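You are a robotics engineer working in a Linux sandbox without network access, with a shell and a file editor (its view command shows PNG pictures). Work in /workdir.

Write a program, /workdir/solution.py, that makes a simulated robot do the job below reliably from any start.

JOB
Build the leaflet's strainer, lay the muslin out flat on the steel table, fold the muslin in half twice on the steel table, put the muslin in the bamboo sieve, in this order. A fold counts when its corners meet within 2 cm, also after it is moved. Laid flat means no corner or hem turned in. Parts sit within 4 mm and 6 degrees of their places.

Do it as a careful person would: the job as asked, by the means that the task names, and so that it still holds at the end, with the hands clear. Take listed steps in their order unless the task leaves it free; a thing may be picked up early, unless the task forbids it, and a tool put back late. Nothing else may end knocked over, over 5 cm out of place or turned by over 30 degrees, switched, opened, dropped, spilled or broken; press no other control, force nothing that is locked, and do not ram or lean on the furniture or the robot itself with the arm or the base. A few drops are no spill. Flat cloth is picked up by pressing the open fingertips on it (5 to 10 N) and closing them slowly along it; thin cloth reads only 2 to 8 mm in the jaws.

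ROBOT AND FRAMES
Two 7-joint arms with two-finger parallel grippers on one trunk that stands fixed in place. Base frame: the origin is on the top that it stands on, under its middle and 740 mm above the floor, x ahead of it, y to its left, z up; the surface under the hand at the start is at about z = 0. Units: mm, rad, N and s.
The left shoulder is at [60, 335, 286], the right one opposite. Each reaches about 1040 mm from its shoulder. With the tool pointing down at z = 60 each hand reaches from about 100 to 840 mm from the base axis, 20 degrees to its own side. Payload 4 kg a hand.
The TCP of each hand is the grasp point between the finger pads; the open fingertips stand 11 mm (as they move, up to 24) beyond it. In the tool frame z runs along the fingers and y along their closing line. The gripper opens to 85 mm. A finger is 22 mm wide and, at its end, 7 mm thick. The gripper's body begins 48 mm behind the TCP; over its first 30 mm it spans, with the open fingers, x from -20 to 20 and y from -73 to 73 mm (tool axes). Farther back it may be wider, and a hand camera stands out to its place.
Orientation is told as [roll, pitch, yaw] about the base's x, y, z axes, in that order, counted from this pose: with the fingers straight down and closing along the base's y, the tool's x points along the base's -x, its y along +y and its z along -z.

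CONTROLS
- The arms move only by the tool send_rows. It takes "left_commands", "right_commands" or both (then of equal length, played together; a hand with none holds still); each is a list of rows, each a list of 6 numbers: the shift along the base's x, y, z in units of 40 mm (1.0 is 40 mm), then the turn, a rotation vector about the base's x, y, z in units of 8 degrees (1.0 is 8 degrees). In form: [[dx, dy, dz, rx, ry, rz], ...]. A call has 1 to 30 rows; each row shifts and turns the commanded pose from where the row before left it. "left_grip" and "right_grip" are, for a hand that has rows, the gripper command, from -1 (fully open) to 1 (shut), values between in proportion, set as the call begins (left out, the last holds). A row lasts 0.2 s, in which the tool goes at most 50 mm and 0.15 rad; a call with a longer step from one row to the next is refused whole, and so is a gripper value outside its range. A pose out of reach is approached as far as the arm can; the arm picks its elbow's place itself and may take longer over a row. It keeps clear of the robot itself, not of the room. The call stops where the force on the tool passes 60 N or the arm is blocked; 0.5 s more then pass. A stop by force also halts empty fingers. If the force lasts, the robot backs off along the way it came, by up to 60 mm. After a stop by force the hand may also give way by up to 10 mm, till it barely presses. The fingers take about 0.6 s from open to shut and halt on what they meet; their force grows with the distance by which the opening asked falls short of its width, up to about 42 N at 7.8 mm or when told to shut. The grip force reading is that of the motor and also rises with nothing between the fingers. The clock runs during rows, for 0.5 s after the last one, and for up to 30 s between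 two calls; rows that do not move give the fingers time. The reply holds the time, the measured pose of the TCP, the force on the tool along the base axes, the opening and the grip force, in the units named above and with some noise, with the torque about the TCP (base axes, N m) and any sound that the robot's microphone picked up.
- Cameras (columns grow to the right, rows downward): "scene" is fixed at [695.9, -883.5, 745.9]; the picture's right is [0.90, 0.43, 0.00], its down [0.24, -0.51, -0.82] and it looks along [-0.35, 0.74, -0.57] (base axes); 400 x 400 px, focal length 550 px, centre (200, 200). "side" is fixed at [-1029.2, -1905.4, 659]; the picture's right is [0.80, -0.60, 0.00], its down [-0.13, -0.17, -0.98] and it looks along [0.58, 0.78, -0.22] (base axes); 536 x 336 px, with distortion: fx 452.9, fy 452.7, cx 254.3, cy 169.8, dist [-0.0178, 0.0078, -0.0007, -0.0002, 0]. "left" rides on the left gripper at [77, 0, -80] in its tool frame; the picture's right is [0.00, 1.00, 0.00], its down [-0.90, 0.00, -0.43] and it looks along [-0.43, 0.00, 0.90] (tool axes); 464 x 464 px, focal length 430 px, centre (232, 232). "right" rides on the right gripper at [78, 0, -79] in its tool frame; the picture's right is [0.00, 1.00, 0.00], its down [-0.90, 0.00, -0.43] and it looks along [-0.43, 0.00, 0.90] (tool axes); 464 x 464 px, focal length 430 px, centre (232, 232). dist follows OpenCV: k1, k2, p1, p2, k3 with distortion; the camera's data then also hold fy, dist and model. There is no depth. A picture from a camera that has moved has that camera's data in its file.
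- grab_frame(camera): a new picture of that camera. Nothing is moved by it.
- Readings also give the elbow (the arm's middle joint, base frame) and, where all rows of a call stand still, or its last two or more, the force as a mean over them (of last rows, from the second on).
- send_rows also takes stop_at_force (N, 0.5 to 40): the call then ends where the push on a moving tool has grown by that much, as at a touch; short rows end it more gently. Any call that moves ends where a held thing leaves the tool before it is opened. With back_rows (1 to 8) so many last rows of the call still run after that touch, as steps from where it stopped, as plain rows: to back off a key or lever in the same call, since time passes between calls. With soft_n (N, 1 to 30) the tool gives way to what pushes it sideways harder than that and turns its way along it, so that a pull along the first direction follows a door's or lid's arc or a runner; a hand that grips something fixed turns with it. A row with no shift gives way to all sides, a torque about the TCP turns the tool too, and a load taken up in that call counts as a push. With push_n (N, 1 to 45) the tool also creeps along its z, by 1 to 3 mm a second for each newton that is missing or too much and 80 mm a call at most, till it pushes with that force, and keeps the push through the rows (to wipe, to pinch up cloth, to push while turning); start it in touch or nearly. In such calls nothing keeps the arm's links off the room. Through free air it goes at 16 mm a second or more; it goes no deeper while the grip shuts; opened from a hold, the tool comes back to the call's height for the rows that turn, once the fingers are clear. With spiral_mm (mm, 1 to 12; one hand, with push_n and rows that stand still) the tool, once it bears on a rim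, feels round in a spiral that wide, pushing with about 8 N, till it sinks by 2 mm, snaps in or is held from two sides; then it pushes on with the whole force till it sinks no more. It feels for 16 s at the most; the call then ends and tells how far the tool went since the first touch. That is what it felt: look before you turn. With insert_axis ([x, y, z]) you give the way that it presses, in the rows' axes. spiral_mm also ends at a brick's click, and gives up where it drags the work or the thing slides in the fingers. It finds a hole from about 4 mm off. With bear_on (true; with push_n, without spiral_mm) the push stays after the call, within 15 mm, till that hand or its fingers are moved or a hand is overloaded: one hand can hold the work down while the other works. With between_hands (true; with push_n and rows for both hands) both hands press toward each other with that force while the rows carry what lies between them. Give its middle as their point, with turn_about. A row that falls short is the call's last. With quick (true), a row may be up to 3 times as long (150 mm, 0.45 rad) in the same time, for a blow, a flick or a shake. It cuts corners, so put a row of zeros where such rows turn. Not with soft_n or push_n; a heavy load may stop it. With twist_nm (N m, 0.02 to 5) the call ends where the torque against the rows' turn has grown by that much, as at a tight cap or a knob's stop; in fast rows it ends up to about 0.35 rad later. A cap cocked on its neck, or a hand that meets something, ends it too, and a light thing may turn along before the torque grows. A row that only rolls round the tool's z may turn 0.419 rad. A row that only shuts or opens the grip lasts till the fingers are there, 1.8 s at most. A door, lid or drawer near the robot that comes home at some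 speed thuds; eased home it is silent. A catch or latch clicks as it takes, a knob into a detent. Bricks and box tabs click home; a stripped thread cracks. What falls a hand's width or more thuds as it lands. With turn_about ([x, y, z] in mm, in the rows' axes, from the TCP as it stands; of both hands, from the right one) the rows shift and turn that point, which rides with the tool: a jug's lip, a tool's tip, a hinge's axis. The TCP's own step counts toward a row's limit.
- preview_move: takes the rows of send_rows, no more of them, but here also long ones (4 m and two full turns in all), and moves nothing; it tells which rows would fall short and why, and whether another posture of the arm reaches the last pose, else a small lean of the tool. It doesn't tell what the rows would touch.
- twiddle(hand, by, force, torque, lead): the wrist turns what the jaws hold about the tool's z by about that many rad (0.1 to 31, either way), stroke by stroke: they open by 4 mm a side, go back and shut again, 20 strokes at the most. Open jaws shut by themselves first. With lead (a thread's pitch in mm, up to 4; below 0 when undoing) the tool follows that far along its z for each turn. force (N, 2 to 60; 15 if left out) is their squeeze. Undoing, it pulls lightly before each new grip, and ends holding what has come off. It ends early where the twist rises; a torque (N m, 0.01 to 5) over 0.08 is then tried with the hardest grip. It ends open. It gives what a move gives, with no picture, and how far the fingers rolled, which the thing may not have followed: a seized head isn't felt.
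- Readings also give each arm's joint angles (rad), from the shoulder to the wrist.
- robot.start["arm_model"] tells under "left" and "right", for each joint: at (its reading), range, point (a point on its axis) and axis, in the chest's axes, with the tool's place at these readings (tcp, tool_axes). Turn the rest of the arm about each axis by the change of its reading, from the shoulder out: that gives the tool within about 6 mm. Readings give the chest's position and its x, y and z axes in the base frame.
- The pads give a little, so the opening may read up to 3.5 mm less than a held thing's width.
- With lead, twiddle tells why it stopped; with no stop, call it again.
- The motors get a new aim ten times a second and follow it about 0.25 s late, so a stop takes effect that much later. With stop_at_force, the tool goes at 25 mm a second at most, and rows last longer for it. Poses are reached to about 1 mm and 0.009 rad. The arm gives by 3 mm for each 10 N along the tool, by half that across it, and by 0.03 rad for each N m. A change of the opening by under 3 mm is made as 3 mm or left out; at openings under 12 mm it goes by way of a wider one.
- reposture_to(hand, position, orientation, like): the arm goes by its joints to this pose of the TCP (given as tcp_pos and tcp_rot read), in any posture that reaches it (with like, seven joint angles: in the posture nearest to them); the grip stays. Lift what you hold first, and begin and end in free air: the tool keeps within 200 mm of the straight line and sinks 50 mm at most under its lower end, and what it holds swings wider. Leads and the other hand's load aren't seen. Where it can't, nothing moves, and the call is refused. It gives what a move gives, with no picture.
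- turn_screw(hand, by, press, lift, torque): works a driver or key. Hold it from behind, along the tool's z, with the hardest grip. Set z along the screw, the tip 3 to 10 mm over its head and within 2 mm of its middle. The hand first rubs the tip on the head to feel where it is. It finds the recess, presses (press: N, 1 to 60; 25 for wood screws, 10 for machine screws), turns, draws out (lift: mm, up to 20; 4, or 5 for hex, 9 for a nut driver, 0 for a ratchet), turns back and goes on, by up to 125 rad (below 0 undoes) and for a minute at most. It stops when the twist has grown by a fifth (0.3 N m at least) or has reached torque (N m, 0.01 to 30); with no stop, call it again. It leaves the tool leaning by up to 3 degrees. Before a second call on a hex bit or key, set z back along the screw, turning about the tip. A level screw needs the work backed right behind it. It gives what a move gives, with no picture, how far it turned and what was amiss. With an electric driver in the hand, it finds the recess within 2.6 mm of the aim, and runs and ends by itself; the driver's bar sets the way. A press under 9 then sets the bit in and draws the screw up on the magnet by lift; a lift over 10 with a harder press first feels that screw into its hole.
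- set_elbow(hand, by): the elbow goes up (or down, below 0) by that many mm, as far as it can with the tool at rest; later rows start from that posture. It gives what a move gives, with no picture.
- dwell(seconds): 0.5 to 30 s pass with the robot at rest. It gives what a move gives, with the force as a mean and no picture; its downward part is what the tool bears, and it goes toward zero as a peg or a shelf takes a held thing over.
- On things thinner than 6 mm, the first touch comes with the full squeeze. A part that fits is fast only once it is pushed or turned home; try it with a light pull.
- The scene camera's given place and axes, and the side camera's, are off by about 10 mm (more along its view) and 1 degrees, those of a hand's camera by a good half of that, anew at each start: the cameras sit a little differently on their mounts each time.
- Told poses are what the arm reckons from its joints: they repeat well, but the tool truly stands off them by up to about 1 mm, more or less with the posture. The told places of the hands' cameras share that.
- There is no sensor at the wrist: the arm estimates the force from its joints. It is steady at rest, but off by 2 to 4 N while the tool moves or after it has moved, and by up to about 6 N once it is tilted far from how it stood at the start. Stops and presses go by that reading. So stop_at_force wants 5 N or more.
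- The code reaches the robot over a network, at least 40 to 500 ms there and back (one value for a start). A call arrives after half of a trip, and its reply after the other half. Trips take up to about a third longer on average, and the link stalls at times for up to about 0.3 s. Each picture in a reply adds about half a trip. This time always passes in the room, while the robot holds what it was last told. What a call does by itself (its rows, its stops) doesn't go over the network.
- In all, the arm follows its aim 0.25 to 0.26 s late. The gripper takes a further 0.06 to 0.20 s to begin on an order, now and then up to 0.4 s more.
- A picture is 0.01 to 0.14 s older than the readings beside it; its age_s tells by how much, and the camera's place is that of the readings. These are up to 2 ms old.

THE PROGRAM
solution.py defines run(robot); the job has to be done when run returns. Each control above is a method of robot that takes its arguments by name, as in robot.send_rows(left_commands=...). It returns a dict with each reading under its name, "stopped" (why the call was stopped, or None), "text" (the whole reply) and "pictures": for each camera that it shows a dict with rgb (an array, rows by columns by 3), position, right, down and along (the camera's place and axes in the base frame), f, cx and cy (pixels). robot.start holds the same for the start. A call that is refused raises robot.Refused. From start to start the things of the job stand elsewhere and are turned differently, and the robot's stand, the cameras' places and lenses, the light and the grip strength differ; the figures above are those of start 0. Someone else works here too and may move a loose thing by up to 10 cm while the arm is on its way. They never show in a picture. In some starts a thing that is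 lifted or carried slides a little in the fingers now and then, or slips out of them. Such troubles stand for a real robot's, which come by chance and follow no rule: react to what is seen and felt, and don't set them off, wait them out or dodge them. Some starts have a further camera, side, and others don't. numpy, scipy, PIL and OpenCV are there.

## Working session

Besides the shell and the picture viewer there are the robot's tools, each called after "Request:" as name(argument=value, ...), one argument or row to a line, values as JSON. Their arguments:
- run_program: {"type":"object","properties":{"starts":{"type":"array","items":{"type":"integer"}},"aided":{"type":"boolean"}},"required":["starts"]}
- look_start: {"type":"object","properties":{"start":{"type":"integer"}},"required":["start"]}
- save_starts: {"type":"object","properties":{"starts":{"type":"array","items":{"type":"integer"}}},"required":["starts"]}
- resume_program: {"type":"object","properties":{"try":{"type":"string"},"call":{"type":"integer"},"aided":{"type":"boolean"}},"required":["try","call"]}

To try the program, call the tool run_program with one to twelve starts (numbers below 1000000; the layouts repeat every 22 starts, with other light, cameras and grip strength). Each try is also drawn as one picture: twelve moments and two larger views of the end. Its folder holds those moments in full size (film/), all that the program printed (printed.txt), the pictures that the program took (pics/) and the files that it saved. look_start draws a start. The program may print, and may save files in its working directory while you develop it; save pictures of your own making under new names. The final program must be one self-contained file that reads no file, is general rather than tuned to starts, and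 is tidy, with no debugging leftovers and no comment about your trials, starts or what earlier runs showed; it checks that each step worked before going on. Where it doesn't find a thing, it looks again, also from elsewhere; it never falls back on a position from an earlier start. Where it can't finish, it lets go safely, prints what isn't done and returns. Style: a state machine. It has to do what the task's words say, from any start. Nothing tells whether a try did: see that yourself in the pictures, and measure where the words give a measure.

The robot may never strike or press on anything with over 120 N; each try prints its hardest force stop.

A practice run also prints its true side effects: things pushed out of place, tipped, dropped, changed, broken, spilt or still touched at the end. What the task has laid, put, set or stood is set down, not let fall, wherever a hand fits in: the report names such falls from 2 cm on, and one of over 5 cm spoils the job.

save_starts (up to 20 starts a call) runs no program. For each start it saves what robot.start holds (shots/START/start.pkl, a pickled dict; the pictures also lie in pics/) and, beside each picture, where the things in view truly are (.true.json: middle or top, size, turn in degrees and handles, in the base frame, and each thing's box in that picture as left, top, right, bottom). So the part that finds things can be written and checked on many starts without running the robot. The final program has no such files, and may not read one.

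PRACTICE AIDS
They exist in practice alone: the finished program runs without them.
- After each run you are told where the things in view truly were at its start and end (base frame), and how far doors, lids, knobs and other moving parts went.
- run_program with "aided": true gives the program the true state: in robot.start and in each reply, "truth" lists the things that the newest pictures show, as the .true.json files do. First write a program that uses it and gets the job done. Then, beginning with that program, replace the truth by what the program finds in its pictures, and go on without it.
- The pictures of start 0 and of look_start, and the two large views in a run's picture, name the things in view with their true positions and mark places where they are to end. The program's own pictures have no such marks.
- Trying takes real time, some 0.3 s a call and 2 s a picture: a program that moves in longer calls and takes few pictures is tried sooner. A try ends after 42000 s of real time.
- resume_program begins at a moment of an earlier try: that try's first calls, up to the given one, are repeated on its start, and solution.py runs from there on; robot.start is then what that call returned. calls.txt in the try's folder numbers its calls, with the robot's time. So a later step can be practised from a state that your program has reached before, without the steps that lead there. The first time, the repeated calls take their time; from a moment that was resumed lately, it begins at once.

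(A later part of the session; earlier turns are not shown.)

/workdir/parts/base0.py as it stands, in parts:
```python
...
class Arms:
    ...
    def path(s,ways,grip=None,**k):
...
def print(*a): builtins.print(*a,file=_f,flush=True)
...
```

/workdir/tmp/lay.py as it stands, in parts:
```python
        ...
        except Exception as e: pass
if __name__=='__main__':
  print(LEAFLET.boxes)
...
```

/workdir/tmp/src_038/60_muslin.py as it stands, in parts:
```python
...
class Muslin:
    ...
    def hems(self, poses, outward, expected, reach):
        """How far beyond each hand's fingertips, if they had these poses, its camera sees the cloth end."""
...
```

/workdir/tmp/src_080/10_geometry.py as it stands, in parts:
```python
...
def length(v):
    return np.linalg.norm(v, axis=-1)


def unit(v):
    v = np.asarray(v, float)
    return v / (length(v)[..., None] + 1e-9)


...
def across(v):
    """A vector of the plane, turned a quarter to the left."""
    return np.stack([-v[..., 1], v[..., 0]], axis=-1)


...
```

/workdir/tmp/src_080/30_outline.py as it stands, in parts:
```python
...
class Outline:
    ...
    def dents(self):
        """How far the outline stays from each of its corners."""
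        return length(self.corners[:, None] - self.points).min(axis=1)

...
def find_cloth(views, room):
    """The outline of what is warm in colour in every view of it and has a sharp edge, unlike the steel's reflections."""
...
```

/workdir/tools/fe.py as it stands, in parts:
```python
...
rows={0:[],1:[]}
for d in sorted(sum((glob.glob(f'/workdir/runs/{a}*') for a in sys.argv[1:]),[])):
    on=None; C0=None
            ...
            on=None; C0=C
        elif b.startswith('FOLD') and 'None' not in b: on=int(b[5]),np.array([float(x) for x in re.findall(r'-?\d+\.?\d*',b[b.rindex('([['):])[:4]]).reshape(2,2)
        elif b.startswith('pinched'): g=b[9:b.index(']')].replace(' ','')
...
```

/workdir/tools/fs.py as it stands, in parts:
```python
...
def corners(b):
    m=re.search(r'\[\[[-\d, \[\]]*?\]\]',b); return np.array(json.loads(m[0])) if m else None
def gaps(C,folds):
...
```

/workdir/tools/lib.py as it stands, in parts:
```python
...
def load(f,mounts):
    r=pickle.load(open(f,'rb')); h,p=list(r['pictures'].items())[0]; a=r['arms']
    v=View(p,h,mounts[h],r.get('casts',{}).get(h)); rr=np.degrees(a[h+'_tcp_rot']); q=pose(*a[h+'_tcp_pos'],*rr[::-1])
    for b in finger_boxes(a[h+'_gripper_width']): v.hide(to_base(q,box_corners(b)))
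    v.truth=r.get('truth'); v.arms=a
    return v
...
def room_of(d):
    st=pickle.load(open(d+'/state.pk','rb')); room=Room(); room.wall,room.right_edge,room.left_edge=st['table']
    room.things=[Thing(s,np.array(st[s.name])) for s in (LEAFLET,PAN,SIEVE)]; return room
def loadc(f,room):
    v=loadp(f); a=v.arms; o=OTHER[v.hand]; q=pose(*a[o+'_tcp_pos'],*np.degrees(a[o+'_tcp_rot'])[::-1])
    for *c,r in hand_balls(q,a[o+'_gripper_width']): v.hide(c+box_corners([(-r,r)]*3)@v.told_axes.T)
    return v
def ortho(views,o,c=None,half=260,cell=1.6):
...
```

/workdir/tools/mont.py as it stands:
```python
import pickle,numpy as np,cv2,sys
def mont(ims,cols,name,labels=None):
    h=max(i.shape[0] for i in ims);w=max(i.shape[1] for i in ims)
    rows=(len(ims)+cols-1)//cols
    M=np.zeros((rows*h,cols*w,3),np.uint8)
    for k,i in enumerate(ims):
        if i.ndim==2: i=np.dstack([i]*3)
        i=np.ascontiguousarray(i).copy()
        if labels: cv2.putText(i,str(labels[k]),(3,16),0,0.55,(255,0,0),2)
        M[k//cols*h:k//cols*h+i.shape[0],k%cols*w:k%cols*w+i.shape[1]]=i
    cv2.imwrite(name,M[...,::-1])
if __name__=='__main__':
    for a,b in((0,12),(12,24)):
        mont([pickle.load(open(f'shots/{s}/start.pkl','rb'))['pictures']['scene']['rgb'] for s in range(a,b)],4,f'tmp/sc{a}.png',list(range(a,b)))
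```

View /workdir/tmp/v.png

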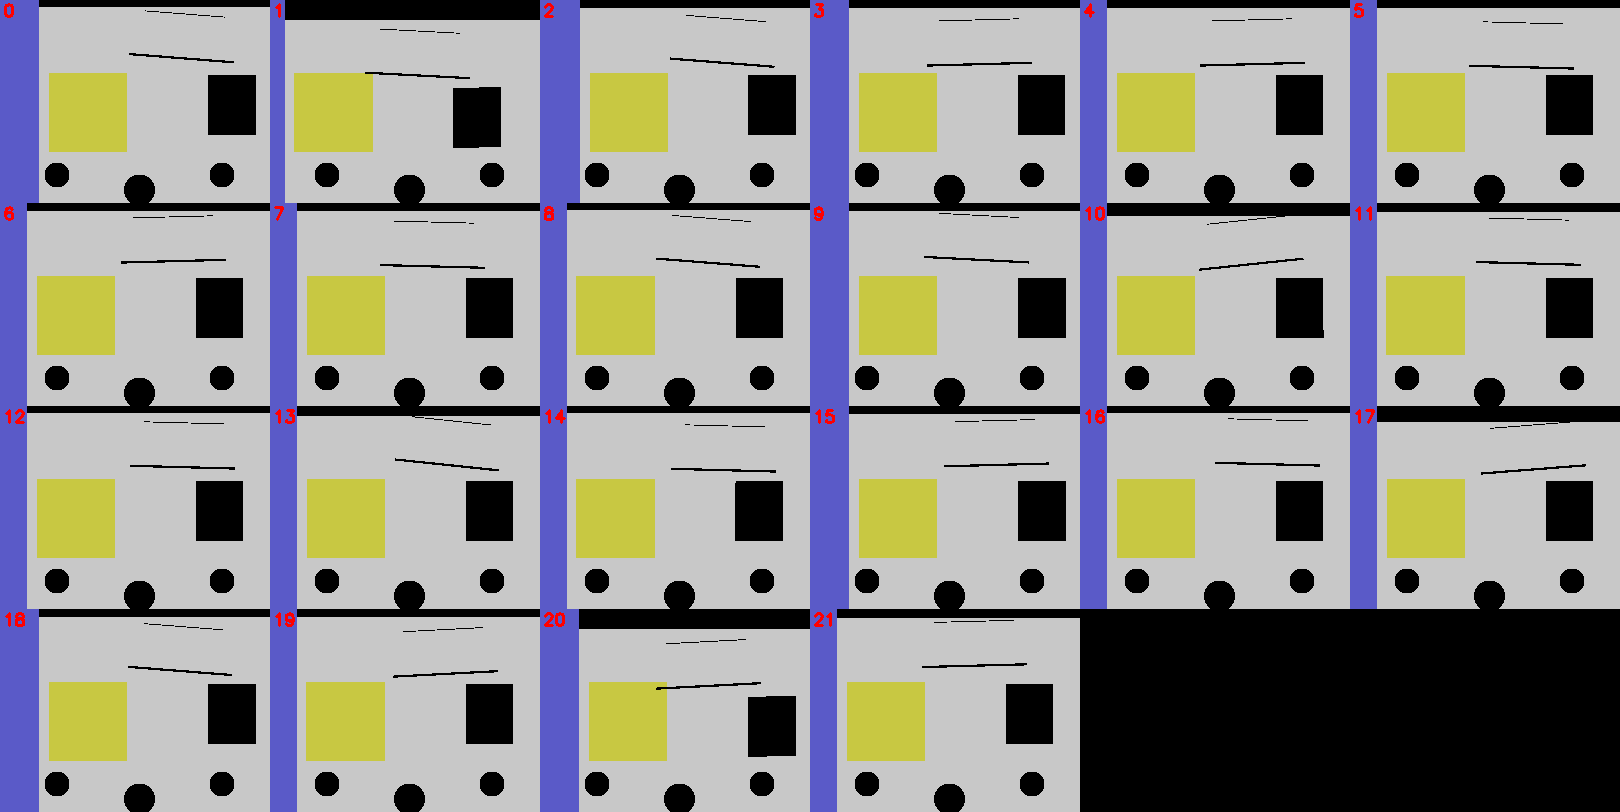

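```bash
cd /workdir; diff tmp/src_080/65_muslin.py src/65_muslin.py | head -150 | cut -c1-190 | grep -v "^---" | grep "^<" | head -50; diff tmp/src_080/60_courses.py src/60_courses.py | grep "^<" | cut -c1-190; for s in 154 157 161 163; do grep -A12 "FOLD 1" runs/088_start$s/log.txt | cut -c1-260 | grep -v "hems\|STATE"; done
```

```text
<             views += self.glance(np.clip(place, (230, -90), (420, 170)))
<         return (self.outline.sides < np.tile(self.stack.size, 2) * 1.03 + 9).all()
<         allowance = 4 * (len(self.flaws) > 1)
<         return (self.cover > 0.92 and self.outline.dents.max() <= 12 + allowance
<                 and shortfall(self.outline).max() <= 16 + allowance)
<         arms.move({hand: p + pose(z=self.stack.skim + 3.5) for hand, p in poses.items()}, step=20, rest=2)
<         note('pinched', [arms.opening(h) for h in poses])
<         arms.travel({hand: beside + pose(z=130)}, 52)
<                 best, plan = cost + extra, (course[:-len(path)], course[-len(path):], middle, angle, path is SWINGING)
<         up, down, middle, angle, quick = plan
<         note('GRASP', grasp.splay, in_shape, 'quick' * quick, angle, middle)
<         if quick:
<             self.follow(down[:1], rest=3, despite_slips=True)
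<             self.follow(down[1:-1], 145, quick=True, despite_slips=True)
<         self.follow(down[-quick:], despite_slips=True)
<         best, plan = 4.0, None
<             start, span = edge_pose(*ends), length(ends[0] - ends[1]) - 2 * INSET
<         """Lifts the muslin by its middle, so that its halves come to hang edge on edge, and trails them onto the table."""
<         snap(self.arms, 'p', ['left'])
<         snap(self.arms, 'h', ['left'])
<         side = 4
<         path = slide_to_edge(self.room, self.outline, self.towards(side), OVERHANG)
<         corners = to_base(path[-1], to_local(path[0], at_height(self.outline.corners, 0)))[:, :2]
<         corners, aside = np.roll(corners, -corners.sum(axis=1).argmax(), axis=0), V['aside'] * (side - self.loose) * bool(side)
<         room = copy.copy(self.room)
<         room.things = [thing for thing in room.things if thing.shape is LEAFLET]
<         cost, course = plan_line(room, stowing(corners, aside, sieve.pose), HELD_FLAT, holds=ONE_HANDED[:2])
<         note('STOW', cost, course and [c['left'][3:] for c in course[-5:]])
<         snap(self.arms, 'e', course[0])
< SWINGING = ((-234, 330, 0), (-234, 305, 0), (-110, 272, 0), (0, 185, 5), (70, 75, 15), (136, 8, 20))
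< # The folded muslin is slid over the table's edge and taken there by its faces, with a level hand.
< OVERHANG, BITE = 27, 23
< # Its way up and down into the sieve: how far ahead of the place of rest, how high, and how far pointing back.
< LIFTING = ((0, -11, -90), (4, 25, -70), (45, 130, -50), (90, 280, -45))
< STOWING = ((170, 193, -50), (170, 125, -50), (90, 80, -48), (25, 44, -44), (0, 22, -40))
<     rim = to_local(start, at_height(outline.points, 5))
<     goals = [pose(x, room.left_edge + overhang - np.percentile(rim[:, 0], 92), 0, start[YAW] + turn) for x in (360, 340, 320, 300)]
< def stowing(corners, aside, sieve):
<     """The way of one hand with the edge between the first two corners, held so far left of its middle, into the sieve."""
<     a, b, c, d = corners
<     start = placed(edge_pose(a, b), pose(BITE, aside))
<     floor = pose(*sieve[:2], sieve[2] + 4, start[YAW] + wrap(sieve[YAW] - start[YAW], 90))
<     end = placed(floor, pose(BITE + 5 - length(a + b - c - d) / 4, aside))
<     return [[placed(rest, pose(ahead, 0, z)) + pose(pitch=tilt)] for rest, path in ((start, LIFTING), (end, STOWING)) for ahead, z, tilt in path]
<     down = [placed(lane, pose(ahead, 0, z, 0, tilt)) for ahead, z, tilt in path]
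<         lanes.append((costs.min(), angle, middles[costs.argmin()], SWINGING))
<     if V['lay'] == 'edge':
<         for x in (290, 320, 350, 380):
<             middle = np.array([x, room.left_edge - 200])
<             free = room.distances(at_height(middle + rim, 10)).min()
<             if free > 12:
<                 lanes.append((x / 1e5 - 1.5 + (max(0, 45 - free) / 45) ** 2, 270, middle, LAYING))
[186 t452 r950] FOLD 1 0.23 ([([181.2, -18. ,   0. ]), ([361.2, -12. ,   0. ])], [([180., -18., -22.]), ([360., -12.,  34.])], (([[437.5, 208.4],       [282.6, 205.3]]), ([400., 275.]), 270))
[191 t465 r961] off [([2.3, 0.7]), ([-2.5,  0.1])]
[192 t467 r979] off [([-0.3,  0.2]), ([1.5, 1.2])]
[193 t473 r1062] pinched [4.0, 2.8] [([ 1., -1.]), ([2. , 1.8])]
[203 t497 r1250] LOOK 2 0.26 [164.4 166.4 158.3 152.3] [ 2.2 14.4  1.6  3.5] [399.1 263.1] [([[468, 347, 4], [471, 333, 4], [479, 334, 1], [479, 332, 2]], 14.0, 0.27, [2, 8, 9, 14, 17, 19])]
[203 t497 r1251] UNFOLD -1.56 ({'left': ([447.2, 315.2,  24. , 136.3,   0. ,   0. ])}, (([330., 200.]), 270))
[205 t504 r1259] off [([-0.7,  0.4])]
[206 t506 r1283] off [([0.5, 0.4])]
[207 t512 r1372] pinched [2.4] [([1.6, 0.9])]
[179 t409 r954] FOLD 1 0.82 ([([180.6,   0. ,   0. ]), ([360.6, -24. ,   0. ])], [([186.,  -6., -16.]), ([360., -24.,  28.])], (([[436.2, 208.1],       [281.5, 206.4]]), ([400., 275.]), 270))
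[184 t424 r966] off [([ 0.1, -0.1]), ([-2.6, -0.1])]
[185 t426 r983] off [([ 0.9, -0.3]), ([3.3, 1.5])]
[186 t432 r1066] pinched [2.8, 2.4] [([ 1.4, -0.9]), ([4.6, 1.4])]
[196 t457 r1245] LOOK 2 0.26 [153.5 168.2 167.6 150.7] [ 0.8  2.9 14.4  1.1] [399.6 265.1] [([[467, 349, 1], [480, 331, 2], [482, 330, 1], [464, 329, 19]], 19.0, 0.26, [2, 22, 23, 24, 25, 27])]
[196 t457 r1246] UNFOLD -1.06 ({'left': ([447.7, 316.4,  24. , 136.9,   0. ,   0. ])}, (([290., 200.]), 270))
[198 t463 r1257] off [([-0.4,  0.8])]
[199 t466 r1281] off [([0.8, 0.6])]
[200 t471 r1364] pinched [2.4] [([2.2, 1.1])]
[242 t593 r1293] FOLD 1 0.47 ([([179.8,  -6. ,   0. ]), ([359.8, -18. ,   0. ])], [([180., -12., -22.]), ([360., -18.,  34.])], (([[434.9, 255.9],       [279.3, 256.4]]), ([400., 323.]), 270))
[247 t606 r1305] off [([0.8, 0.3]), ([-2. , -0.7])]
[248 t608 r1322] off [([ 0.5, -0.2]), ([2.8, 0.6])]
[249 t614 r1413] pinched [5.2, 3.1] [([ 1.4, -0. ]), ([3.7, 1.7])]
[259 t639 r1621] LOOK 2 0.25 [156.  159.2 166.  154.4] [ 4.   2.7 10.8  2.1] [395.5 312. ] [([[476, 378, 2], [465, 389, 12], [472, 384, 7], [477, 377, 1]], 15.0, 0.26, [2, 9, 10, 10, 18, 20])]
[259 t639 r1622] UNFOLD -1.41 ({'left': ([443.6, 357.8,  24. , 135.9,   0. ,   0. ])}, (([310., 248.]), 270))
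[261 t646 r1629] off [([-0.1,  0. ])]
[262 t648 r1646] off [([1.2, 0.8])]
[263 t649 r1658] pinched [1.6] [([2.6, 0.8])]
[176 t406 r950] FOLD 1 0.2 ([([180.8, -12. ,   0. ]), ([360.8, -18. ,   0. ])], [([180., -12., -28.]), ([360., -18.,  28.])], (([[436.5, 209.9],       [281.3, 207.8]]), ([400., 275.]), 270))
[181 t418 r963] off [([1.3, 0.7]), ([-2.4, -0. ])]
[182 t420 r986] off [([0.3, 0.1]), ([3.4, 1.7])]
[183 t426 r1075] pinched [3.5, 3.3] [([ 0.6, -0.6]), ([3.9, 2.3])]
[193 t450 r1269] LOOK 2 0.25 [163.  161.5 155.2 157.6] [ 2.3 11.3  3.9  5.7] [398.7 264.6] [([[477, 330, 1], [475, 329, 2], [469, 347, 6], [472, 329, 13]], 17.0, 0.25, [2, 11, 13, 19, 19, 20])]
[193 t450 r1269] UNFOLD -1.54 ({'left': ([444.5, 313.7,  24. , 135.7,   0. ,   0. ])}, (([330., 200.]), 270))
[195 t457 r1282] off [([-0.2,  0.1])]
[196 t459 r1312] off [([1.2, 0.4])]
[197 t465 r1394] pinched [2.9] [([2.6, 0.7])]
```

```bash
cd /workdir; cat tools/lib.py; cat tools/ort.py; cat tools/sub.py; cat tools/st.py; for r in 070 071 072 073 074 075 076 077 078 079 080; do echo $r $(ls -d runs/$r* | wc -l) $(cat runs/$r*/log.txt | grep -c "\] FOLD [01] [0-9]"); done; df -h . | tail -1
```

```text
import glob,pickle,sys,time
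sys.path.insert(0,'/workdir/tools')
from mont import mont
for f in sorted(glob.glob('/workdir/src/[1-8]*.py')): exec(compile(open(f).read(),f,'exec'))
np.set_printoptions(precision=1,suppress=True,linewidth=200)
def load(f,mounts):
    r=pickle.load(open(f,'rb')); h,p=list(r['pictures'].items())[0]; a=r['arms']
    v=View(p,h,mounts[h],r.get('casts',{}).get(h)); rr=np.degrees(a[h+'_tcp_rot']); q=pose(*a[h+'_tcp_pos'],*rr[::-1])
    for b in finger_boxes(a[h+'_gripper_width']): v.hide(to_base(q,box_corners(b)))
    v.truth=r.get('truth'); v.arms=a
    return v
def draw(v,things,sc=1):
    im=cv2.resize(v.rgb.astype(np.uint8),None,fx=sc,fy=sc,interpolation=cv2.INTER_CUBIC)
    m=cv2.resize(v.clear,im.shape[1::-1])==0; im[m]=im[m]//2+np.array([0,60,0],np.uint8)
    for t in things:
        P,_=outline_points(t,v)
        for p in v.project(to_base(t.pose,P)): cv2.circle(im,tuple(int(x) for x in np.clip((p+.5)*sc,-1e4,1e4)),0 if sc<1.5 else 1,(0,255,0),-1)
    return im
def loadp(f):
    r=pickle.load(open(f,'rb')); return load(f,r['mounts'])
def tr(v,name): return [t for t in v.truth if name in t['name'] and 'centre' in t]
def room_of(d):
    st=pickle.load(open(d+'/state.pk','rb')); room=Room(); room.wall,room.right_edge,room.left_edge=st['table']
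    room.things=[Thing(s,np.array(st[s.name])) for s in (LEAFLET,PAN,SIEVE)]; return room
def loadc(f,room):
    v=loadp(f); a=v.arms; o=OTHER[v.hand]; q=pose(*a[o+'_tcp_pos'],*np.degrees(a[o+'_tcp_rot'])[::-1])
    for *c,r in hand_balls(q,a[o+'_gripper_width']): v.hide(c+box_corners([(-r,r)]*3)@v.told_axes.T)
    return v
def ortho(views,o,c=None,half=260,cell=1.6):
    c=np.round(o.middle if c is None else c); G=Grid(tuple(c-half),tuple(c+half),cell)
    ms=[(sample(v.balanced,v.project(at_height(G.points,2))),v.from_above(v.warmth,G,2)[1]) for v in views]
    im=ms[0][0]*0.5
    for a,s in ms[::-1]: im[s]=a[s]
    im=np.clip(im,0,255).astype(np.uint8); P=lambda p:tuple(np.round(G.pixel(p)).astype(int).tolist())
    if o is not None and cell>1.3:
        for p in o.points[::2]: cv2.circle(im,P(p),0,(0,255,0),-1)
        for p in o.hidden: cv2.circle(im,P(p),1,(255,128,0),-1)
        for t in o.tips: cv2.line(im,P(t.place),P(t.place+t.outward*(170-t.angle)/3),(255,255,0),1)
    for t in tr(views[0],'muslin') if views[0].truth else []:
        for i,q in enumerate(t.get('own_corners',[])): cv2.circle(im,P(q),4,[(255,0,0),(0,200,0),(0,0,255),(255,0,255)][i],1)
    return im[::-1,::-1].copy()
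# ort.py COLS HALF CELL run:lookindex ...
exec(open('/workdir/tools/lib.py').read())
ims=[];lab=[]
for a in sys.argv[4:]:
    d,j=a.split(':'); d=glob.glob(f'/workdir/runs/{d}')[0]; room=room_of(d)
    l=[l for l in open(d+'/log.txt') if ' LOOK ' in l][int(j)]; n=int(l[1:].split()[0]); k=int(l.split('LOOK ')[1].split()[0])
    VS=[loadc(x,room) for x in [x for x in sorted(glob.glob(d+'/p*.pkl')) if int(x.split('/p')[-1][:-4])<=n][-k:]]
    o=find_cloth(VS,room); ims.append(ortho(VS,o,half=float(sys.argv[2]),cell=float(sys.argv[3]))); lab.append(d[-8:]+':'+str(n))
mont(ims,int(sys.argv[1]),'/workdir/tmp/v.png',lab)
def sub(f,*pairs):
    f='/workdir/src/'+f; s=open(f).read()
    for a,b in pairs:
        assert s.count(a)==1,(f,s.count(a),a)
        s=s.replace(a,b)
    open(f,'w').write(s)
def cut(f,a,b,new):
    f='/workdir/src/'+f; s=open(f).read(); i=s.index(a); j=s.index(b,i) if b else len(s); open(f,'w').write(s[:i]+new+s[j:])
# writes tmp/st.py: restore(robot) for the given run dirs (picked by the true leaflet + mounts are per start, so key on joint/time)
import sys,pickle,numpy as np,re
out={}
for d in sys.argv[1:]:
    d,call=d.split(':')
    st=pickle.load(open(f'runs/{d}/state.pk','rb'))
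    t=float([l for l in open(f'runs/{d}/calls.txt') if l.startswith(call+' ')][0].split()[1])
    cv=lambda v:{k:cv(x) for k,x in v.items()} if isinstance(v,dict) else np.array(v).tolist()
    out[t]=cv(st)
open('tmp/st.py','w').write(f'STATES={out!r}\n'+'''
def restore(robot):
    st=STATES[min(STATES,key=lambda t:abs(t-robot.r.start.get('t',robot.start['t']-1)))]
    pickle.dump(st,open('state.pk','wb'))
    job=Job(robot); room,arms,S=job.room,job.arms,job.strainer; room.wall,room.right_edge,room.left_edge=st['table']
    room.things=[Thing(s,np.array(st[s.name])) for s in (LEAFLET,PAN,SIEVE)]
    arms.mounts={h:np.array(m) for h,m in st['mounts'].items()}; arms.casts={h:np.array(m) for h,m in st.get('casts',{}).items()}
    arms.last_yaw={h:unwound(h,arms.pose(h))[3] for h in HANDS}
    S.leaflet,S.pan=room.things[:2]; S.parts[SIEVE]=room.things[2:]; job.muslin=Muslin(arms,room)
    job.states[State.SURVEY]=(lambda:State.ASSESS,None,1)
    return job
''')
070 1 0
071 1 0
072 1 0
073 12 14
074 1 0
075 1 1
076 1 1
077 1 0
078 1 1
079 12 19
080 1 0
/dev/vda        252G   18G   64G  22% /
```

```bash
cd /workdir; cat > tools/ds.py <<'E'
# dataset of folds: ds.py RUN... -> tmp/ds.pk (appends)
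exec(open('/workdir/tools/lib.py').read())
import json,os
DS=pickle.load(open('/workdir/tmp/ds.pk','rb')) if os.path.exists('/workdir/tmp/ds.pk') else {}
def outl(d,room,l):
    n=int(l[1:].split()[0]); k=int(l.split('LOOK ')[1].split()[0])
    fs=[x for x in sorted(glob.glob(d+'/p*.pkl')) if int(x.split('/p')[-1][:-4])<=n][-k:]
    o=find_cloth([loadc(x,room) for x in fs],room); return o.points,fs
for d in sorted(sum((glob.glob(f'/workdir/runs/{a}*') for a in sys.argv[1:]),[])):
    on=None; C0=None; room=room_of(d)
    for l in open(d+'/log.txt'):
        b=l.split('] ',1)[-1]; m=re.search(r'\[\[[-\d, \[\]]*?\]\]',b); C=m and np.array(json.loads(m[0]),float)
        if b.startswith('LOOK') and C is not None:
            if on is not None and C0 is not None:
                key=(d[-12:],on[2])
                if key not in DS: DS[key]=dict(k=on[0],ends=on[1],C0=C0,C1=C,g=g,off=off,o0=outl(d,room,l0),o1=outl(d,room,l),hems=hems,d=d)
            on=None; C0=C; l0=l
        elif b.startswith('FOLD') and 'None' not in b: hems=[]; on=int(b[5]),np.array([float(x) for x in re.findall(r'-?\d+\.?\d*',b[b.rindex('([['):])[:4]]).reshape(2,2),int(l[1:].split()[0])
        elif b.startswith('hems'): hems.append(eval(b[5:]))
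        elif b.startswith('pinched'): x=[float(x) for x in re.findall(r'-?\d+\.?\d*',b)]; g,off=x[:2],x[2:]
        elif b.startswith(('SETBACK','PROPPED')): on=None
pickle.dump(DS,open('/workdir/tmp/ds.pk','wb')); print(len(DS))
E
python3 tools/ds.py 078 079 088
cat > tmp/an.py <<'E'
exec(open('/workdir/tools/lib.py').read())
DS=pickle.load(open('/workdir/tmp/ds.pk','rb'))
f=lambda a:str(np.round(a).astype(int).tolist()).replace(' ','')
R={0:[],1:[]}
for key,e in DS.items():
    o=Outline(e['o0'][0],[]); E=e['ends']; u=unit(E[0]-E[1]); v=across(u); C0,C1=e['C0'],e['C1']; A=np.array([u,v])
    L=(C0[:,:2]-E.mean(0))@A.T; top=L[:,1]>0; X=np.c_[L[:,0],abs(L[:,1])]; k=e['k']
    T=np.flatnonzero(top); T=T[np.argsort(L[T,0])] if k==0 else T[np.argsort(C0[T,2])]
    B=[min((j for j in range(4) if not top[j] and (j-t)%2),key=lambda j:abs(L[j,0]-L[t,0])) for t in T]
    ex=X[T]-X[B]; got=(C1[T]-C1[B])[:,:2]
    Q=(o.corners-E.mean(0))@A.T; idx=[np.argmax(Q@s) for s in ((-1,1),(1,1),(-1,-1),(1,-1))]; Qm=np.c_[Q[:,0],abs(Q[:,1])][idx]
    vx=Qm[:2]-Qm[2:]
    e.update(ex=ex,got=got,vx=vx,dents=o.dents[idx],z=C0[[*T,*B],2],T=T,B=B,o=o,key=key,idx=idx); R[k].append(e)
if __name__=='__main__':
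  for k in R:
    for e in R[k]: print(e['key'][0][:3],e['key'][0][-3:],'vis',f(e['vx']),'exp',f(e['ex']),'got',f(e['got']),'dents',f(e['dents']),'z',f(e['z']))
    for name in ('vx','ex'):
        x=np.array([e[name][:,0].mean() for e in R[k]]); y=np.array([e['got'][:,0].mean() for e in R[k]]); print(name,'u',np.polyfit(x,y,1).round(2).tolist(),np.corrcoef(x,y)[0,1].round(2))
E
python3 tmp/an.py
```

```text
40
079 142 vis [[-12,0],[-12,0]] exp [[-2,-25],[-20,-8]] got [[-1,-10],[13,-4]] dents [11,0,2,1] z [1,15,2,9]
079 144 vis [[-3,0],[0,0]] exp [[-3,7],[8,-6]] got [[-1,-21],[2,-21]] dents [2,2,4,1] z [1,14,16,15]
079 146 vis [[5,0],[4,0]] exp [[0,-3],[-3,-6]] got [[-7,-6],[-7,-1]] dents [3,4,7,1] z [7,1,4,1]
079 147 vis [[-4,0],[14,0]] exp [[4,9],[16,8]] got [[1,-2],[12,2]] dents [2,4,3,11] z [1,2,1,9]
079 148 vis [[-7,0],[1,0]] exp [[-3,-4],[-9,-5]] got [[-6,-5],[-11,-3]] dents [4,8,1,2] z [1,1,1,3]
079 149 vis [[-5,0],[5,0]] exp [[-5,-12],[-11,-9]] got [[-2,-6],[-10,-6]] dents [11,10,1,1] z [10,1,1,1]
079 150 vis [[-11,0],[-12,0]] exp [[-8,-23],[-8,0]] got [[-7,-27],[-11,2]] dents [7,6,3,8] z [6,1,10,13]
079 151 vis [[-3,0],[-5,0]] exp [[-10,-7],[-3,-14]] got [[-5,-2],[-8,-7]] dents [2,5,7,2] z [3,1,1,6]
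079 153 vis [[4,0],[5,0]] exp [[8,-3],[3,5]] got [[-2,-8],[-8,11]] dents [3,5,9,4] z [17,4,1,1]
088 154 vis [[10,0],[0,0]] exp [[9,-3],[12,-12]] got [[6,-4],[7,-5]] dents [4,4,3,3] z [1,1,3,4]
088 155 vis [[1,0],[7,0]] exp [[10,8],[0,-4]] got [[6,1],[-2,-4]] dents [4,10,4,4] z [4,1,1,3]
088 156 vis [[-14,0],[-19,0]] exp [[-28,6],[-19,-16]] got [[-12,-19],[-17,-12]] dents [8,7,12,0] z [1,15,21,5]
088 157 vis [[3,0],[-3,0]] exp [[11,-7],[3,3]] got [[14,-9],[3,1]] dents [11,3,6,4] z [16,8,15,2]
088 158 vis [[4,0],[16,0]] exp [[6,1],[16,-25]] got [[0,4],[6,-10]] dents [1,9,4,6] z [1,1,1,13]
088 159 vis [[0,0],[13,0]] exp [[-2,-5],[10,-8]] got [[-3,-3],[4,-4]] dents [6,3,5,1] z [1,2,1,3]
088 159 vis [[1,0],[6,0]] exp [[-1,-5],[8,-7]] got [[0,-2],[0,-8]] dents [0,8,1,8] z [1,4,1,1]
088 160 vis [[-18,0],[-1,0]] exp [[-9,-2],[0,-2]] got [[-8,-10],[-4,3]] dents [7,1,5,2] z [15,3,1,6]
088 161 vis [[-15,0],[-6,0]] exp [[-18,-2],[4,-6]] got [[-6,-1],[3,-5]] dents [1,4,1,3] z [1,2,1,1]
088 162 vis [[0,0],[-1,0]] exp [[-5,3],[0,-10]] got [[-7,4],[-9,-7]] dents [1,9,3,6] z [1,8,1,18]
088 163 vis [[-5,0],[-1,0]] exp [[1,-5],[-3,-1]] got [[6,-7],[-1,-7]] dents [8,7,0,7] z [1,17,1,1]
088 163 vis [[-20,0],[-9,0]] exp [[-23,-5],[-10,12]] got [[-19,-4],[-14,23]] dents [5,3,6,10] z [2,7,8,15]
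vx u [0.49, -1.54] 0.54
ex u [0.58, -1.5] 0.75
078 137 vis [[2,0],[0,0]] exp [[6,-4],[9,9]] got [[2,3],[0,7]] dents [2,3,2,7] z [5,6,1,2]
079 142 vis [[3,0],[2,0]] exp [[-3,2],[3,14]] got [[-22,4],[-12,4]] dents [2,1,2,5] z [2,4,17,1]
079 144 vis [[4,0],[4,0]] exp [[1,2],[4,1]] got [[3,-1],[-1,0]] dents [1,3,2,1] z [1,2,1,17]
079 146 vis [[9,0],[1,0]] exp [[2,-12],[-2,2]] got [[16,-21],[-6,-3]] dents [2,11,2,5] z [1,8,5,3]
079 147 vis [[6,0],[3,0]] exp [[3,9],[-1,-4]] got [[1,4],[-3,0]] dents [1,5,3,3] z [1,8,1,1]
079 148 vis [[11,0],[15,0]] exp [[10,8],[12,-9]] got [[-3,7],[5,-3]] dents [0,8,3,4] z [6,10,5,4]
079 149 vis [[-3,0],[-3,0]] exp [[-1,-8],[0,2]] got [[11,-16],[-1,-3]] dents [3,5,1,3] z [7,14,7,2]
079 150 vis [[-7,0],[0,0]] exp [[6,-8],[-22,10]] got [[-10,2],[-43,17]] dents [2,8,0,4] z [2,7,6,3]
079 151 vis [[2,0],[2,0]] exp [[4,-5],[9,8]] got [[5,-7],[2,4]] dents [1,2,3,3] z [1,2,7,6]
079 153 vis [[-3,0],[-10,0]] exp [[4,-8],[-15,3]] got [[9,-9],[-3,-4]] dents [4,7,7,10] z [11,20,9,4]
088 154 vis [[4,0],[6,0]] exp [[4,-14],[3,-1]] got [[-8,-1],[-11,15]] dents [2,4,3,2] z [4,5,1,1]
088 157 vis [[3,0],[5,0]] exp [[2,3],[-8,-16]] got [[-13,18],[-18,-1]] dents [2,5,12,2] z [1,18,1,7]
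088 158 vis [[0,0],[7,0]] exp [[-4,0],[10,-7]] got [[-26,24],[12,-6]] dents [2,4,8,5] z [7,9,3,1]
088 159 vis [[-8,0],[-3,0]] exp [[-5,2],[-7,4]] got [[-11,5],[-8,11]] dents [3,3,2,3] z [5,6,5,1]
088 159 vis [[-1,0],[-2,0]] exp [[1,3],[5,3]] got [[-2,0],[5,1]] dents [2,4,2,9] z [3,4,13,14]
088 160 vis [[10,0],[11,0]] exp [[12,-12],[0,-1]] got [[6,-10],[-10,5]] dents [2,10,4,2] z [3,24,1,11]
088 161 vis [[-5,0],[-3,0]] exp [[-4,-3],[0,0]] got [[-11,11],[-5,7]] dents [1,3,1,6] z [11,13,6,6]
088 162 vis [[3,0],[-2,0]] exp [[-4,-4],[8,11]] got [[2,-7],[-5,9]] dents [2,1,5,4] z [11,12,1,9]
088 163 vis [[-1,0],[-6,0]] exp [[3,4],[4,-3]] got [[-6,18],[-5,-1]] dents [4,0,3,10] z [5,8,8,20]
vx u [0.28, -4.74] 0.17
ex u [0.9, -5.52] 0.51
```

```bash
cd /workdir; cat > tmp/an2.py <<'E'
__name__='x'
exec(open('/workdir/tmp/an.py').read())
ims=[];lab=[]
for j in eval(sys.argv[1]):
    e=R[0][j]; room=room_of(e['d']); VS=[loadc(x,room) for x in e['o0'][1]]
    ims.append(ortho(VS,e['o'],half=185,cell=0.75)); lab.append(e['key'][0][-3:]+f(e['C0'][:,2]))
mont(ims,3,'/workdir/tmp/v.png',lab)
E
python3 tmp/an2.py 6,11,20,16,12,1
```

```text
(no output)
```

View /workdir/tmp/v.png

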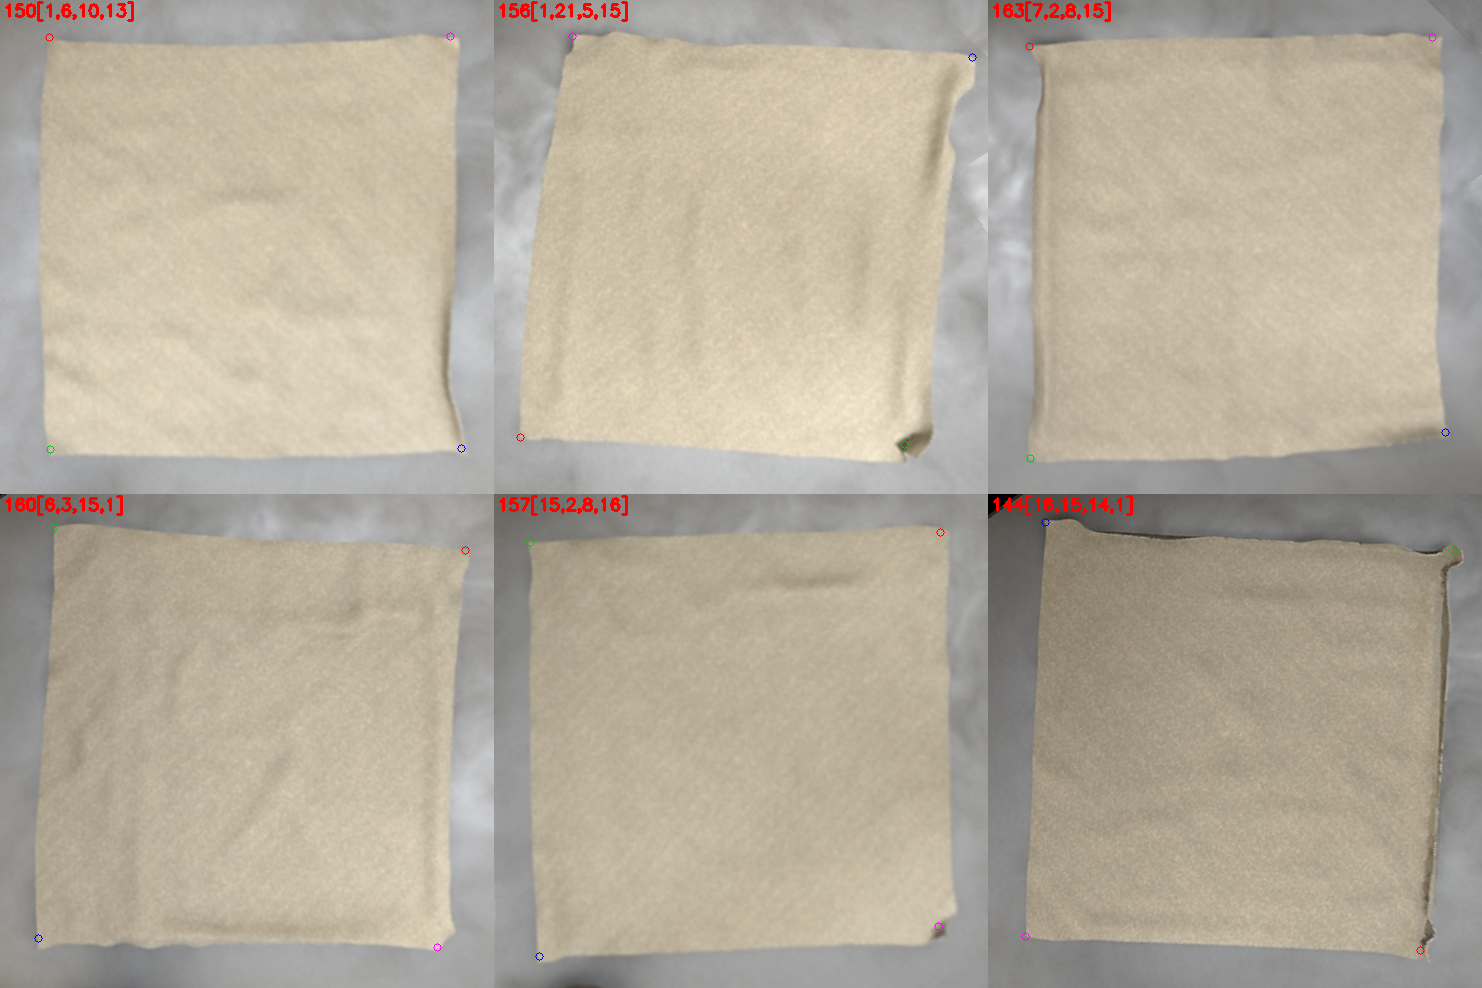

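```bash
cd /workdir; cat > tmp/an3.py <<'E'
__name__='x'
exec(open('/workdir/tmp/an.py').read())
for k in R:
  for rad in (15,25,40,60):
    PX=[];G=[];EX=[]
    for e in R[k]:
        if k and max(e['g'])>5.3: continue
        o=e['o']; E=e['ends']; u=unit(E[0]-E[1]); A=np.array([u,across(u)]); P=(o.points-E.mean(0))@A.T; Q=(o.corners-E.mean(0))@A.T
        W=[]
        for j,s in zip(e['idx'],((-1,1),(1,1),(-1,-1),(1,-1))):
            near=P[length(P-Q[j])<rad+o.dents[j]]; W.append((near*s).max(0)*[s[0],1])
        W=np.array(W); px=W[:2]-W[2:]
        if k: px=px[[1,1]]
        PX.append(px); G.append(e['got']); EX.append(e['ex'])
        if rad==25: print(e['key'][0][-3:],f(px),f(e['ex']),f(e['got']))
    PX,G,EX=map(np.array,(PX,G,EX))
    for nm,X in (('px',PX),('ex',EX))[:1+(rad==60)]:
      for c in (0,1):
        x,y=X[...,c].ravel(),G[...,c].ravel(); p=np.polyfit(x,y,1)
        print(k,rad,nm,'uv'[c],p.round(2).tolist(),'sd',y.std().round(1),'->',(y-np.polyval(p,x)).std().round(1))
E
python3 tmp/an3.py
```

```text
0 15 px u [0.6, -1.66] sd 7.6 -> 5.5
0 15 px v [0.82, -2.66] sd 8.3 -> 6.7
142 [[-4,-3],[-11,1]] [[-2,-25],[-20,-8]] [[-1,-10],[13,-4]]
144 [[0,2],[9,-8]] [[-3,7],[8,-6]] [[-1,-21],[2,-21]]
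146 [[1,-1],[-3,-3]] [[0,-3],[-3,-6]] [[-7,-6],[-7,-1]]
147 [[-3,6],[11,9]] [[4,9],[16,8]] [[1,-2],[12,2]]
148 [[-2,-1],[-2,-2]] [[-3,-4],[-9,-5]] [[-6,-5],[-11,-3]]
149 [[-7,-7],[-12,-2]] [[-5,-12],[-11,-9]] [[-2,-6],[-10,-6]]
150 [[-10,-13],[-10,-2]] [[-8,-23],[-8,0]] [[-7,-27],[-11,2]]
151 [[-4,-4],[-6,-7]] [[-10,-7],[-3,-14]] [[-5,-2],[-8,-7]]
153 [[5,4],[6,5]] [[8,-3],[3,5]] [[-2,-8],[-8,11]]
154 [[7,-4],[9,-7]] [[9,-3],[12,-12]] [[6,-4],[7,-5]]
155 [[10,-2],[1,-1]] [[10,8],[0,-4]] [[6,1],[-2,-4]]
156 [[-15,-7],[-16,-11]] [[-28,6],[-19,-16]] [[-12,-19],[-17,-12]]
157 [[2,1],[3,3]] [[11,-7],[3,3]] [[14,-9],[3,1]]
158 [[6,0],[17,-12]] [[6,1],[16,-25]] [[0,4],[6,-10]]
159 [[0,-2],[8,-8]] [[-2,-5],[10,-8]] [[-3,-3],[4,-4]]
159 [[2,-2],[7,-7]] [[-1,-5],[8,-7]] [[0,-2],[0,-8]]
160 [[-16,-6],[3,-1]] [[-9,-2],[0,-2]] [[-8,-10],[-4,3]]
161 [[-15,-1],[2,-3]] [[-18,-2],[4,-6]] [[-6,-1],[3,-5]]
162 [[3,6],[0,-6]] [[-5,3],[0,-10]] [[-7,4],[-9,-7]]
163 [[0,0],[-1,6]] [[1,-5],[-3,-1]] [[6,-7],[-1,-7]]
163 [[-17,-4],[-8,5]] [[-23,-5],[-10,12]] [[-19,-4],[-14,23]]
0 25 px u [0.59, -1.81] sd 7.6 -> 5.8
0 25 px v [0.93, -2.72] sd 8.3 -> 6.8
0 40 px u [0.61, -1.92] sd 7.6 -> 6.0
0 40 px v [0.97, -2.81] sd 8.3 -> 7.0
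0 60 px u [0.65, -1.84] sd 7.6 -> 5.9
0 60 px v [1.09, -2.85] sd 8.3 -> 6.9
0 60 ex u [0.51, -1.63] sd 7.6 -> 5.6
0 60 ex v [0.49, -2.51] sd 8.3 -> 7.2
1 15 px u [0.46, -6.61] sd 10.7 -> 10.6
1 15 px v [-0.56, 4.68] sd 8.3 -> 8.1
137 [[2,0],[2,0]] [[6,-4],[9,9]] [[2,3],[0,7]]
147 [[1,1],[1,1]] [[3,9],[-1,-4]] [[1,4],[-3,0]]
148 [[9,0],[9,0]] [[10,8],[12,-9]] [[-3,7],[5,-3]]
150 [[1,-2],[1,-2]] [[6,-8],[-22,10]] [[-10,2],[-43,17]]
151 [[6,1],[6,1]] [[4,-5],[9,8]] [[5,-7],[2,4]]
154 [[3,-3],[3,-3]] [[4,-14],[3,-1]] [[-8,-1],[-11,15]]
157 [[5,0],[5,0]] [[2,3],[-8,-16]] [[-13,18],[-18,-1]]
158 [[2,0],[2,0]] [[-4,0],[10,-7]] [[-26,24],[12,-6]]
159 [[-7,-1],[-7,-1]] [[-5,2],[-7,4]] [[-11,5],[-8,11]]
159 [[-1,2],[-1,2]] [[1,3],[5,3]] [[-2,0],[5,1]]
160 [[8,0],[8,0]] [[12,-12],[0,-1]] [[6,-10],[-10,5]]
161 [[-1,2],[-1,2]] [[-4,-3],[0,0]] [[-11,11],[-5,7]]
162 [[1,2],[1,2]] [[-4,-4],[8,11]] [[2,-7],[-5,9]]
163 [[-1,1],[-1,1]] [[3,4],[4,-3]] [[-6,18],[-5,-1]]
1 25 px u [0.43, -6.54] sd 10.7 -> 10.6
1 25 px v [-1.06, 4.97] sd 8.3 -> 8.1
1 40 px u [0.44, -6.44] sd 10.7 -> 10.6
1 40 px v [-0.76, 4.7] sd 8.3 -> 8.2
1 60 px u [0.55, -6.64] sd 10.7 -> 10.5
1 60 px v [-0.95, 4.63] sd 8.3 -> 8.2
1 60 ex u [1.18, -8.04] sd 10.7 -> 6.5
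1 60 ex v [0.64, 5.12] sd 8.3 -> 6.9
```

```bash
cd /workdir; cat > tmp/an2.py <<'E'
__name__='x'
exec(open('/workdir/tmp/an.py').read())
ims=[];lab=[]
for e in R[1][-12:]:
    room=room_of(e['d']); VS=[loadc(x,room) for x in e['o1'][1]]; o=Outline(e['o1'][0],[])
    ims.append(ortho(VS,o,half=105,cell=0.55)); C=e['C1']; lab.append(e['key'][0][-3:]+f(C[:,2])+' %d'%length(C[:,None]-C).max())
mont(ims,4,'/workdir/tmp/v.png',lab)
for e in R[1]:
    o=Outline(e['o1'][0],[]); C=e['C1']; D=length(C[:,None]-C).max(); P=length((C[:,None]-C)[...,:2]).max()
    k=(o.corners@[1,1]).argmax(); print(e['key'][0][-3:],'%2d/%2d'%(P,D),f(np.ptp(C,axis=0)),'sides',f(np.roll(o.sides,-k)),'dents',f(np.roll(o.dents,-k)),'ext',f(np.ptp(o.points,axis=0)),round(o.area**.5,1))
E
python3 tmp/an2.py
```

```text
137  8/ 9 [2,8,6] sides [158,145,156,151] dents [3,2,7,3] ext [162,154] 152.3
142 22/22 [22,6,7] sides [168,157,156,158] dents [3,6,4,3] ext [168,160] 159.2
144 23/23 [23,1,10] sides [169,155,165,156] dents [4,2,1,12] ext [170,159] 160.5
146 26/26 [16,21,13] sides [160,156,155,170] dents [17,1,3,2] ext [160,171] 159.1
147  5/ 9 [5,4,9] sides [158,153,155,153] dents [3,3,5,3] ext [163,153] 154.3
148 13/15 [8,11,14] sides [156,149,156,157] dents [4,1,2,3] ext [162,158] 154.2
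149 19/22 [11,17,13] sides [159,157,155,165] dents [11,1,4,2] ext [162,166] 158.6
150 46/46 [43,23,7] sides [187,149,151,163] dents [13,10,6,7] ext [181,162] 160.5
151 11/12 [6,11,8] sides [157,156,154,158] dents [5,1,3,2] ext [159,160] 156.2
153 14/29 [10,13,25] sides [159,149,161,150] dents [8,7,8,2] ext [166,156] 153.5
154 18/18 [11,15,3] sides [166,158,152,164] dents [14,2,4,2] ext [165,168] 159.3
157 24/27 [18,20,18] sides [168,151,153,168] dents [14,1,1,3] ext [169,165] 159.1
158 45/46 [35,29,8] sides [175,153,155,188] dents [33,1,1,9] ext [172,180] 164.0
159 13/13 [11,11,2] sides [165,157,153,160] dents [11,2,1,3] ext [163,160] 158.4
159  5/12 [5,1,11] sides [156,156,160,156] dents [5,4,10,8] ext [162,163] 155.8
160 14/29 [10,12,27] sides [160,155,152,149] dents [7,3,2,1] ext [160,153] 153.5
161 16/20 [12,12,11] sides [166,154,156,159] dents [11,2,4,3] ext [165,160] 158.0
162 15/16 [9,13,10] sides [161,154,153,157] dents [8,1,1,1] ext [162,160] 156.1
163 18/19 [8,18,12] sides [161,155,158,163] dents [11,4,6,2] ext [160,162] 158.0
```

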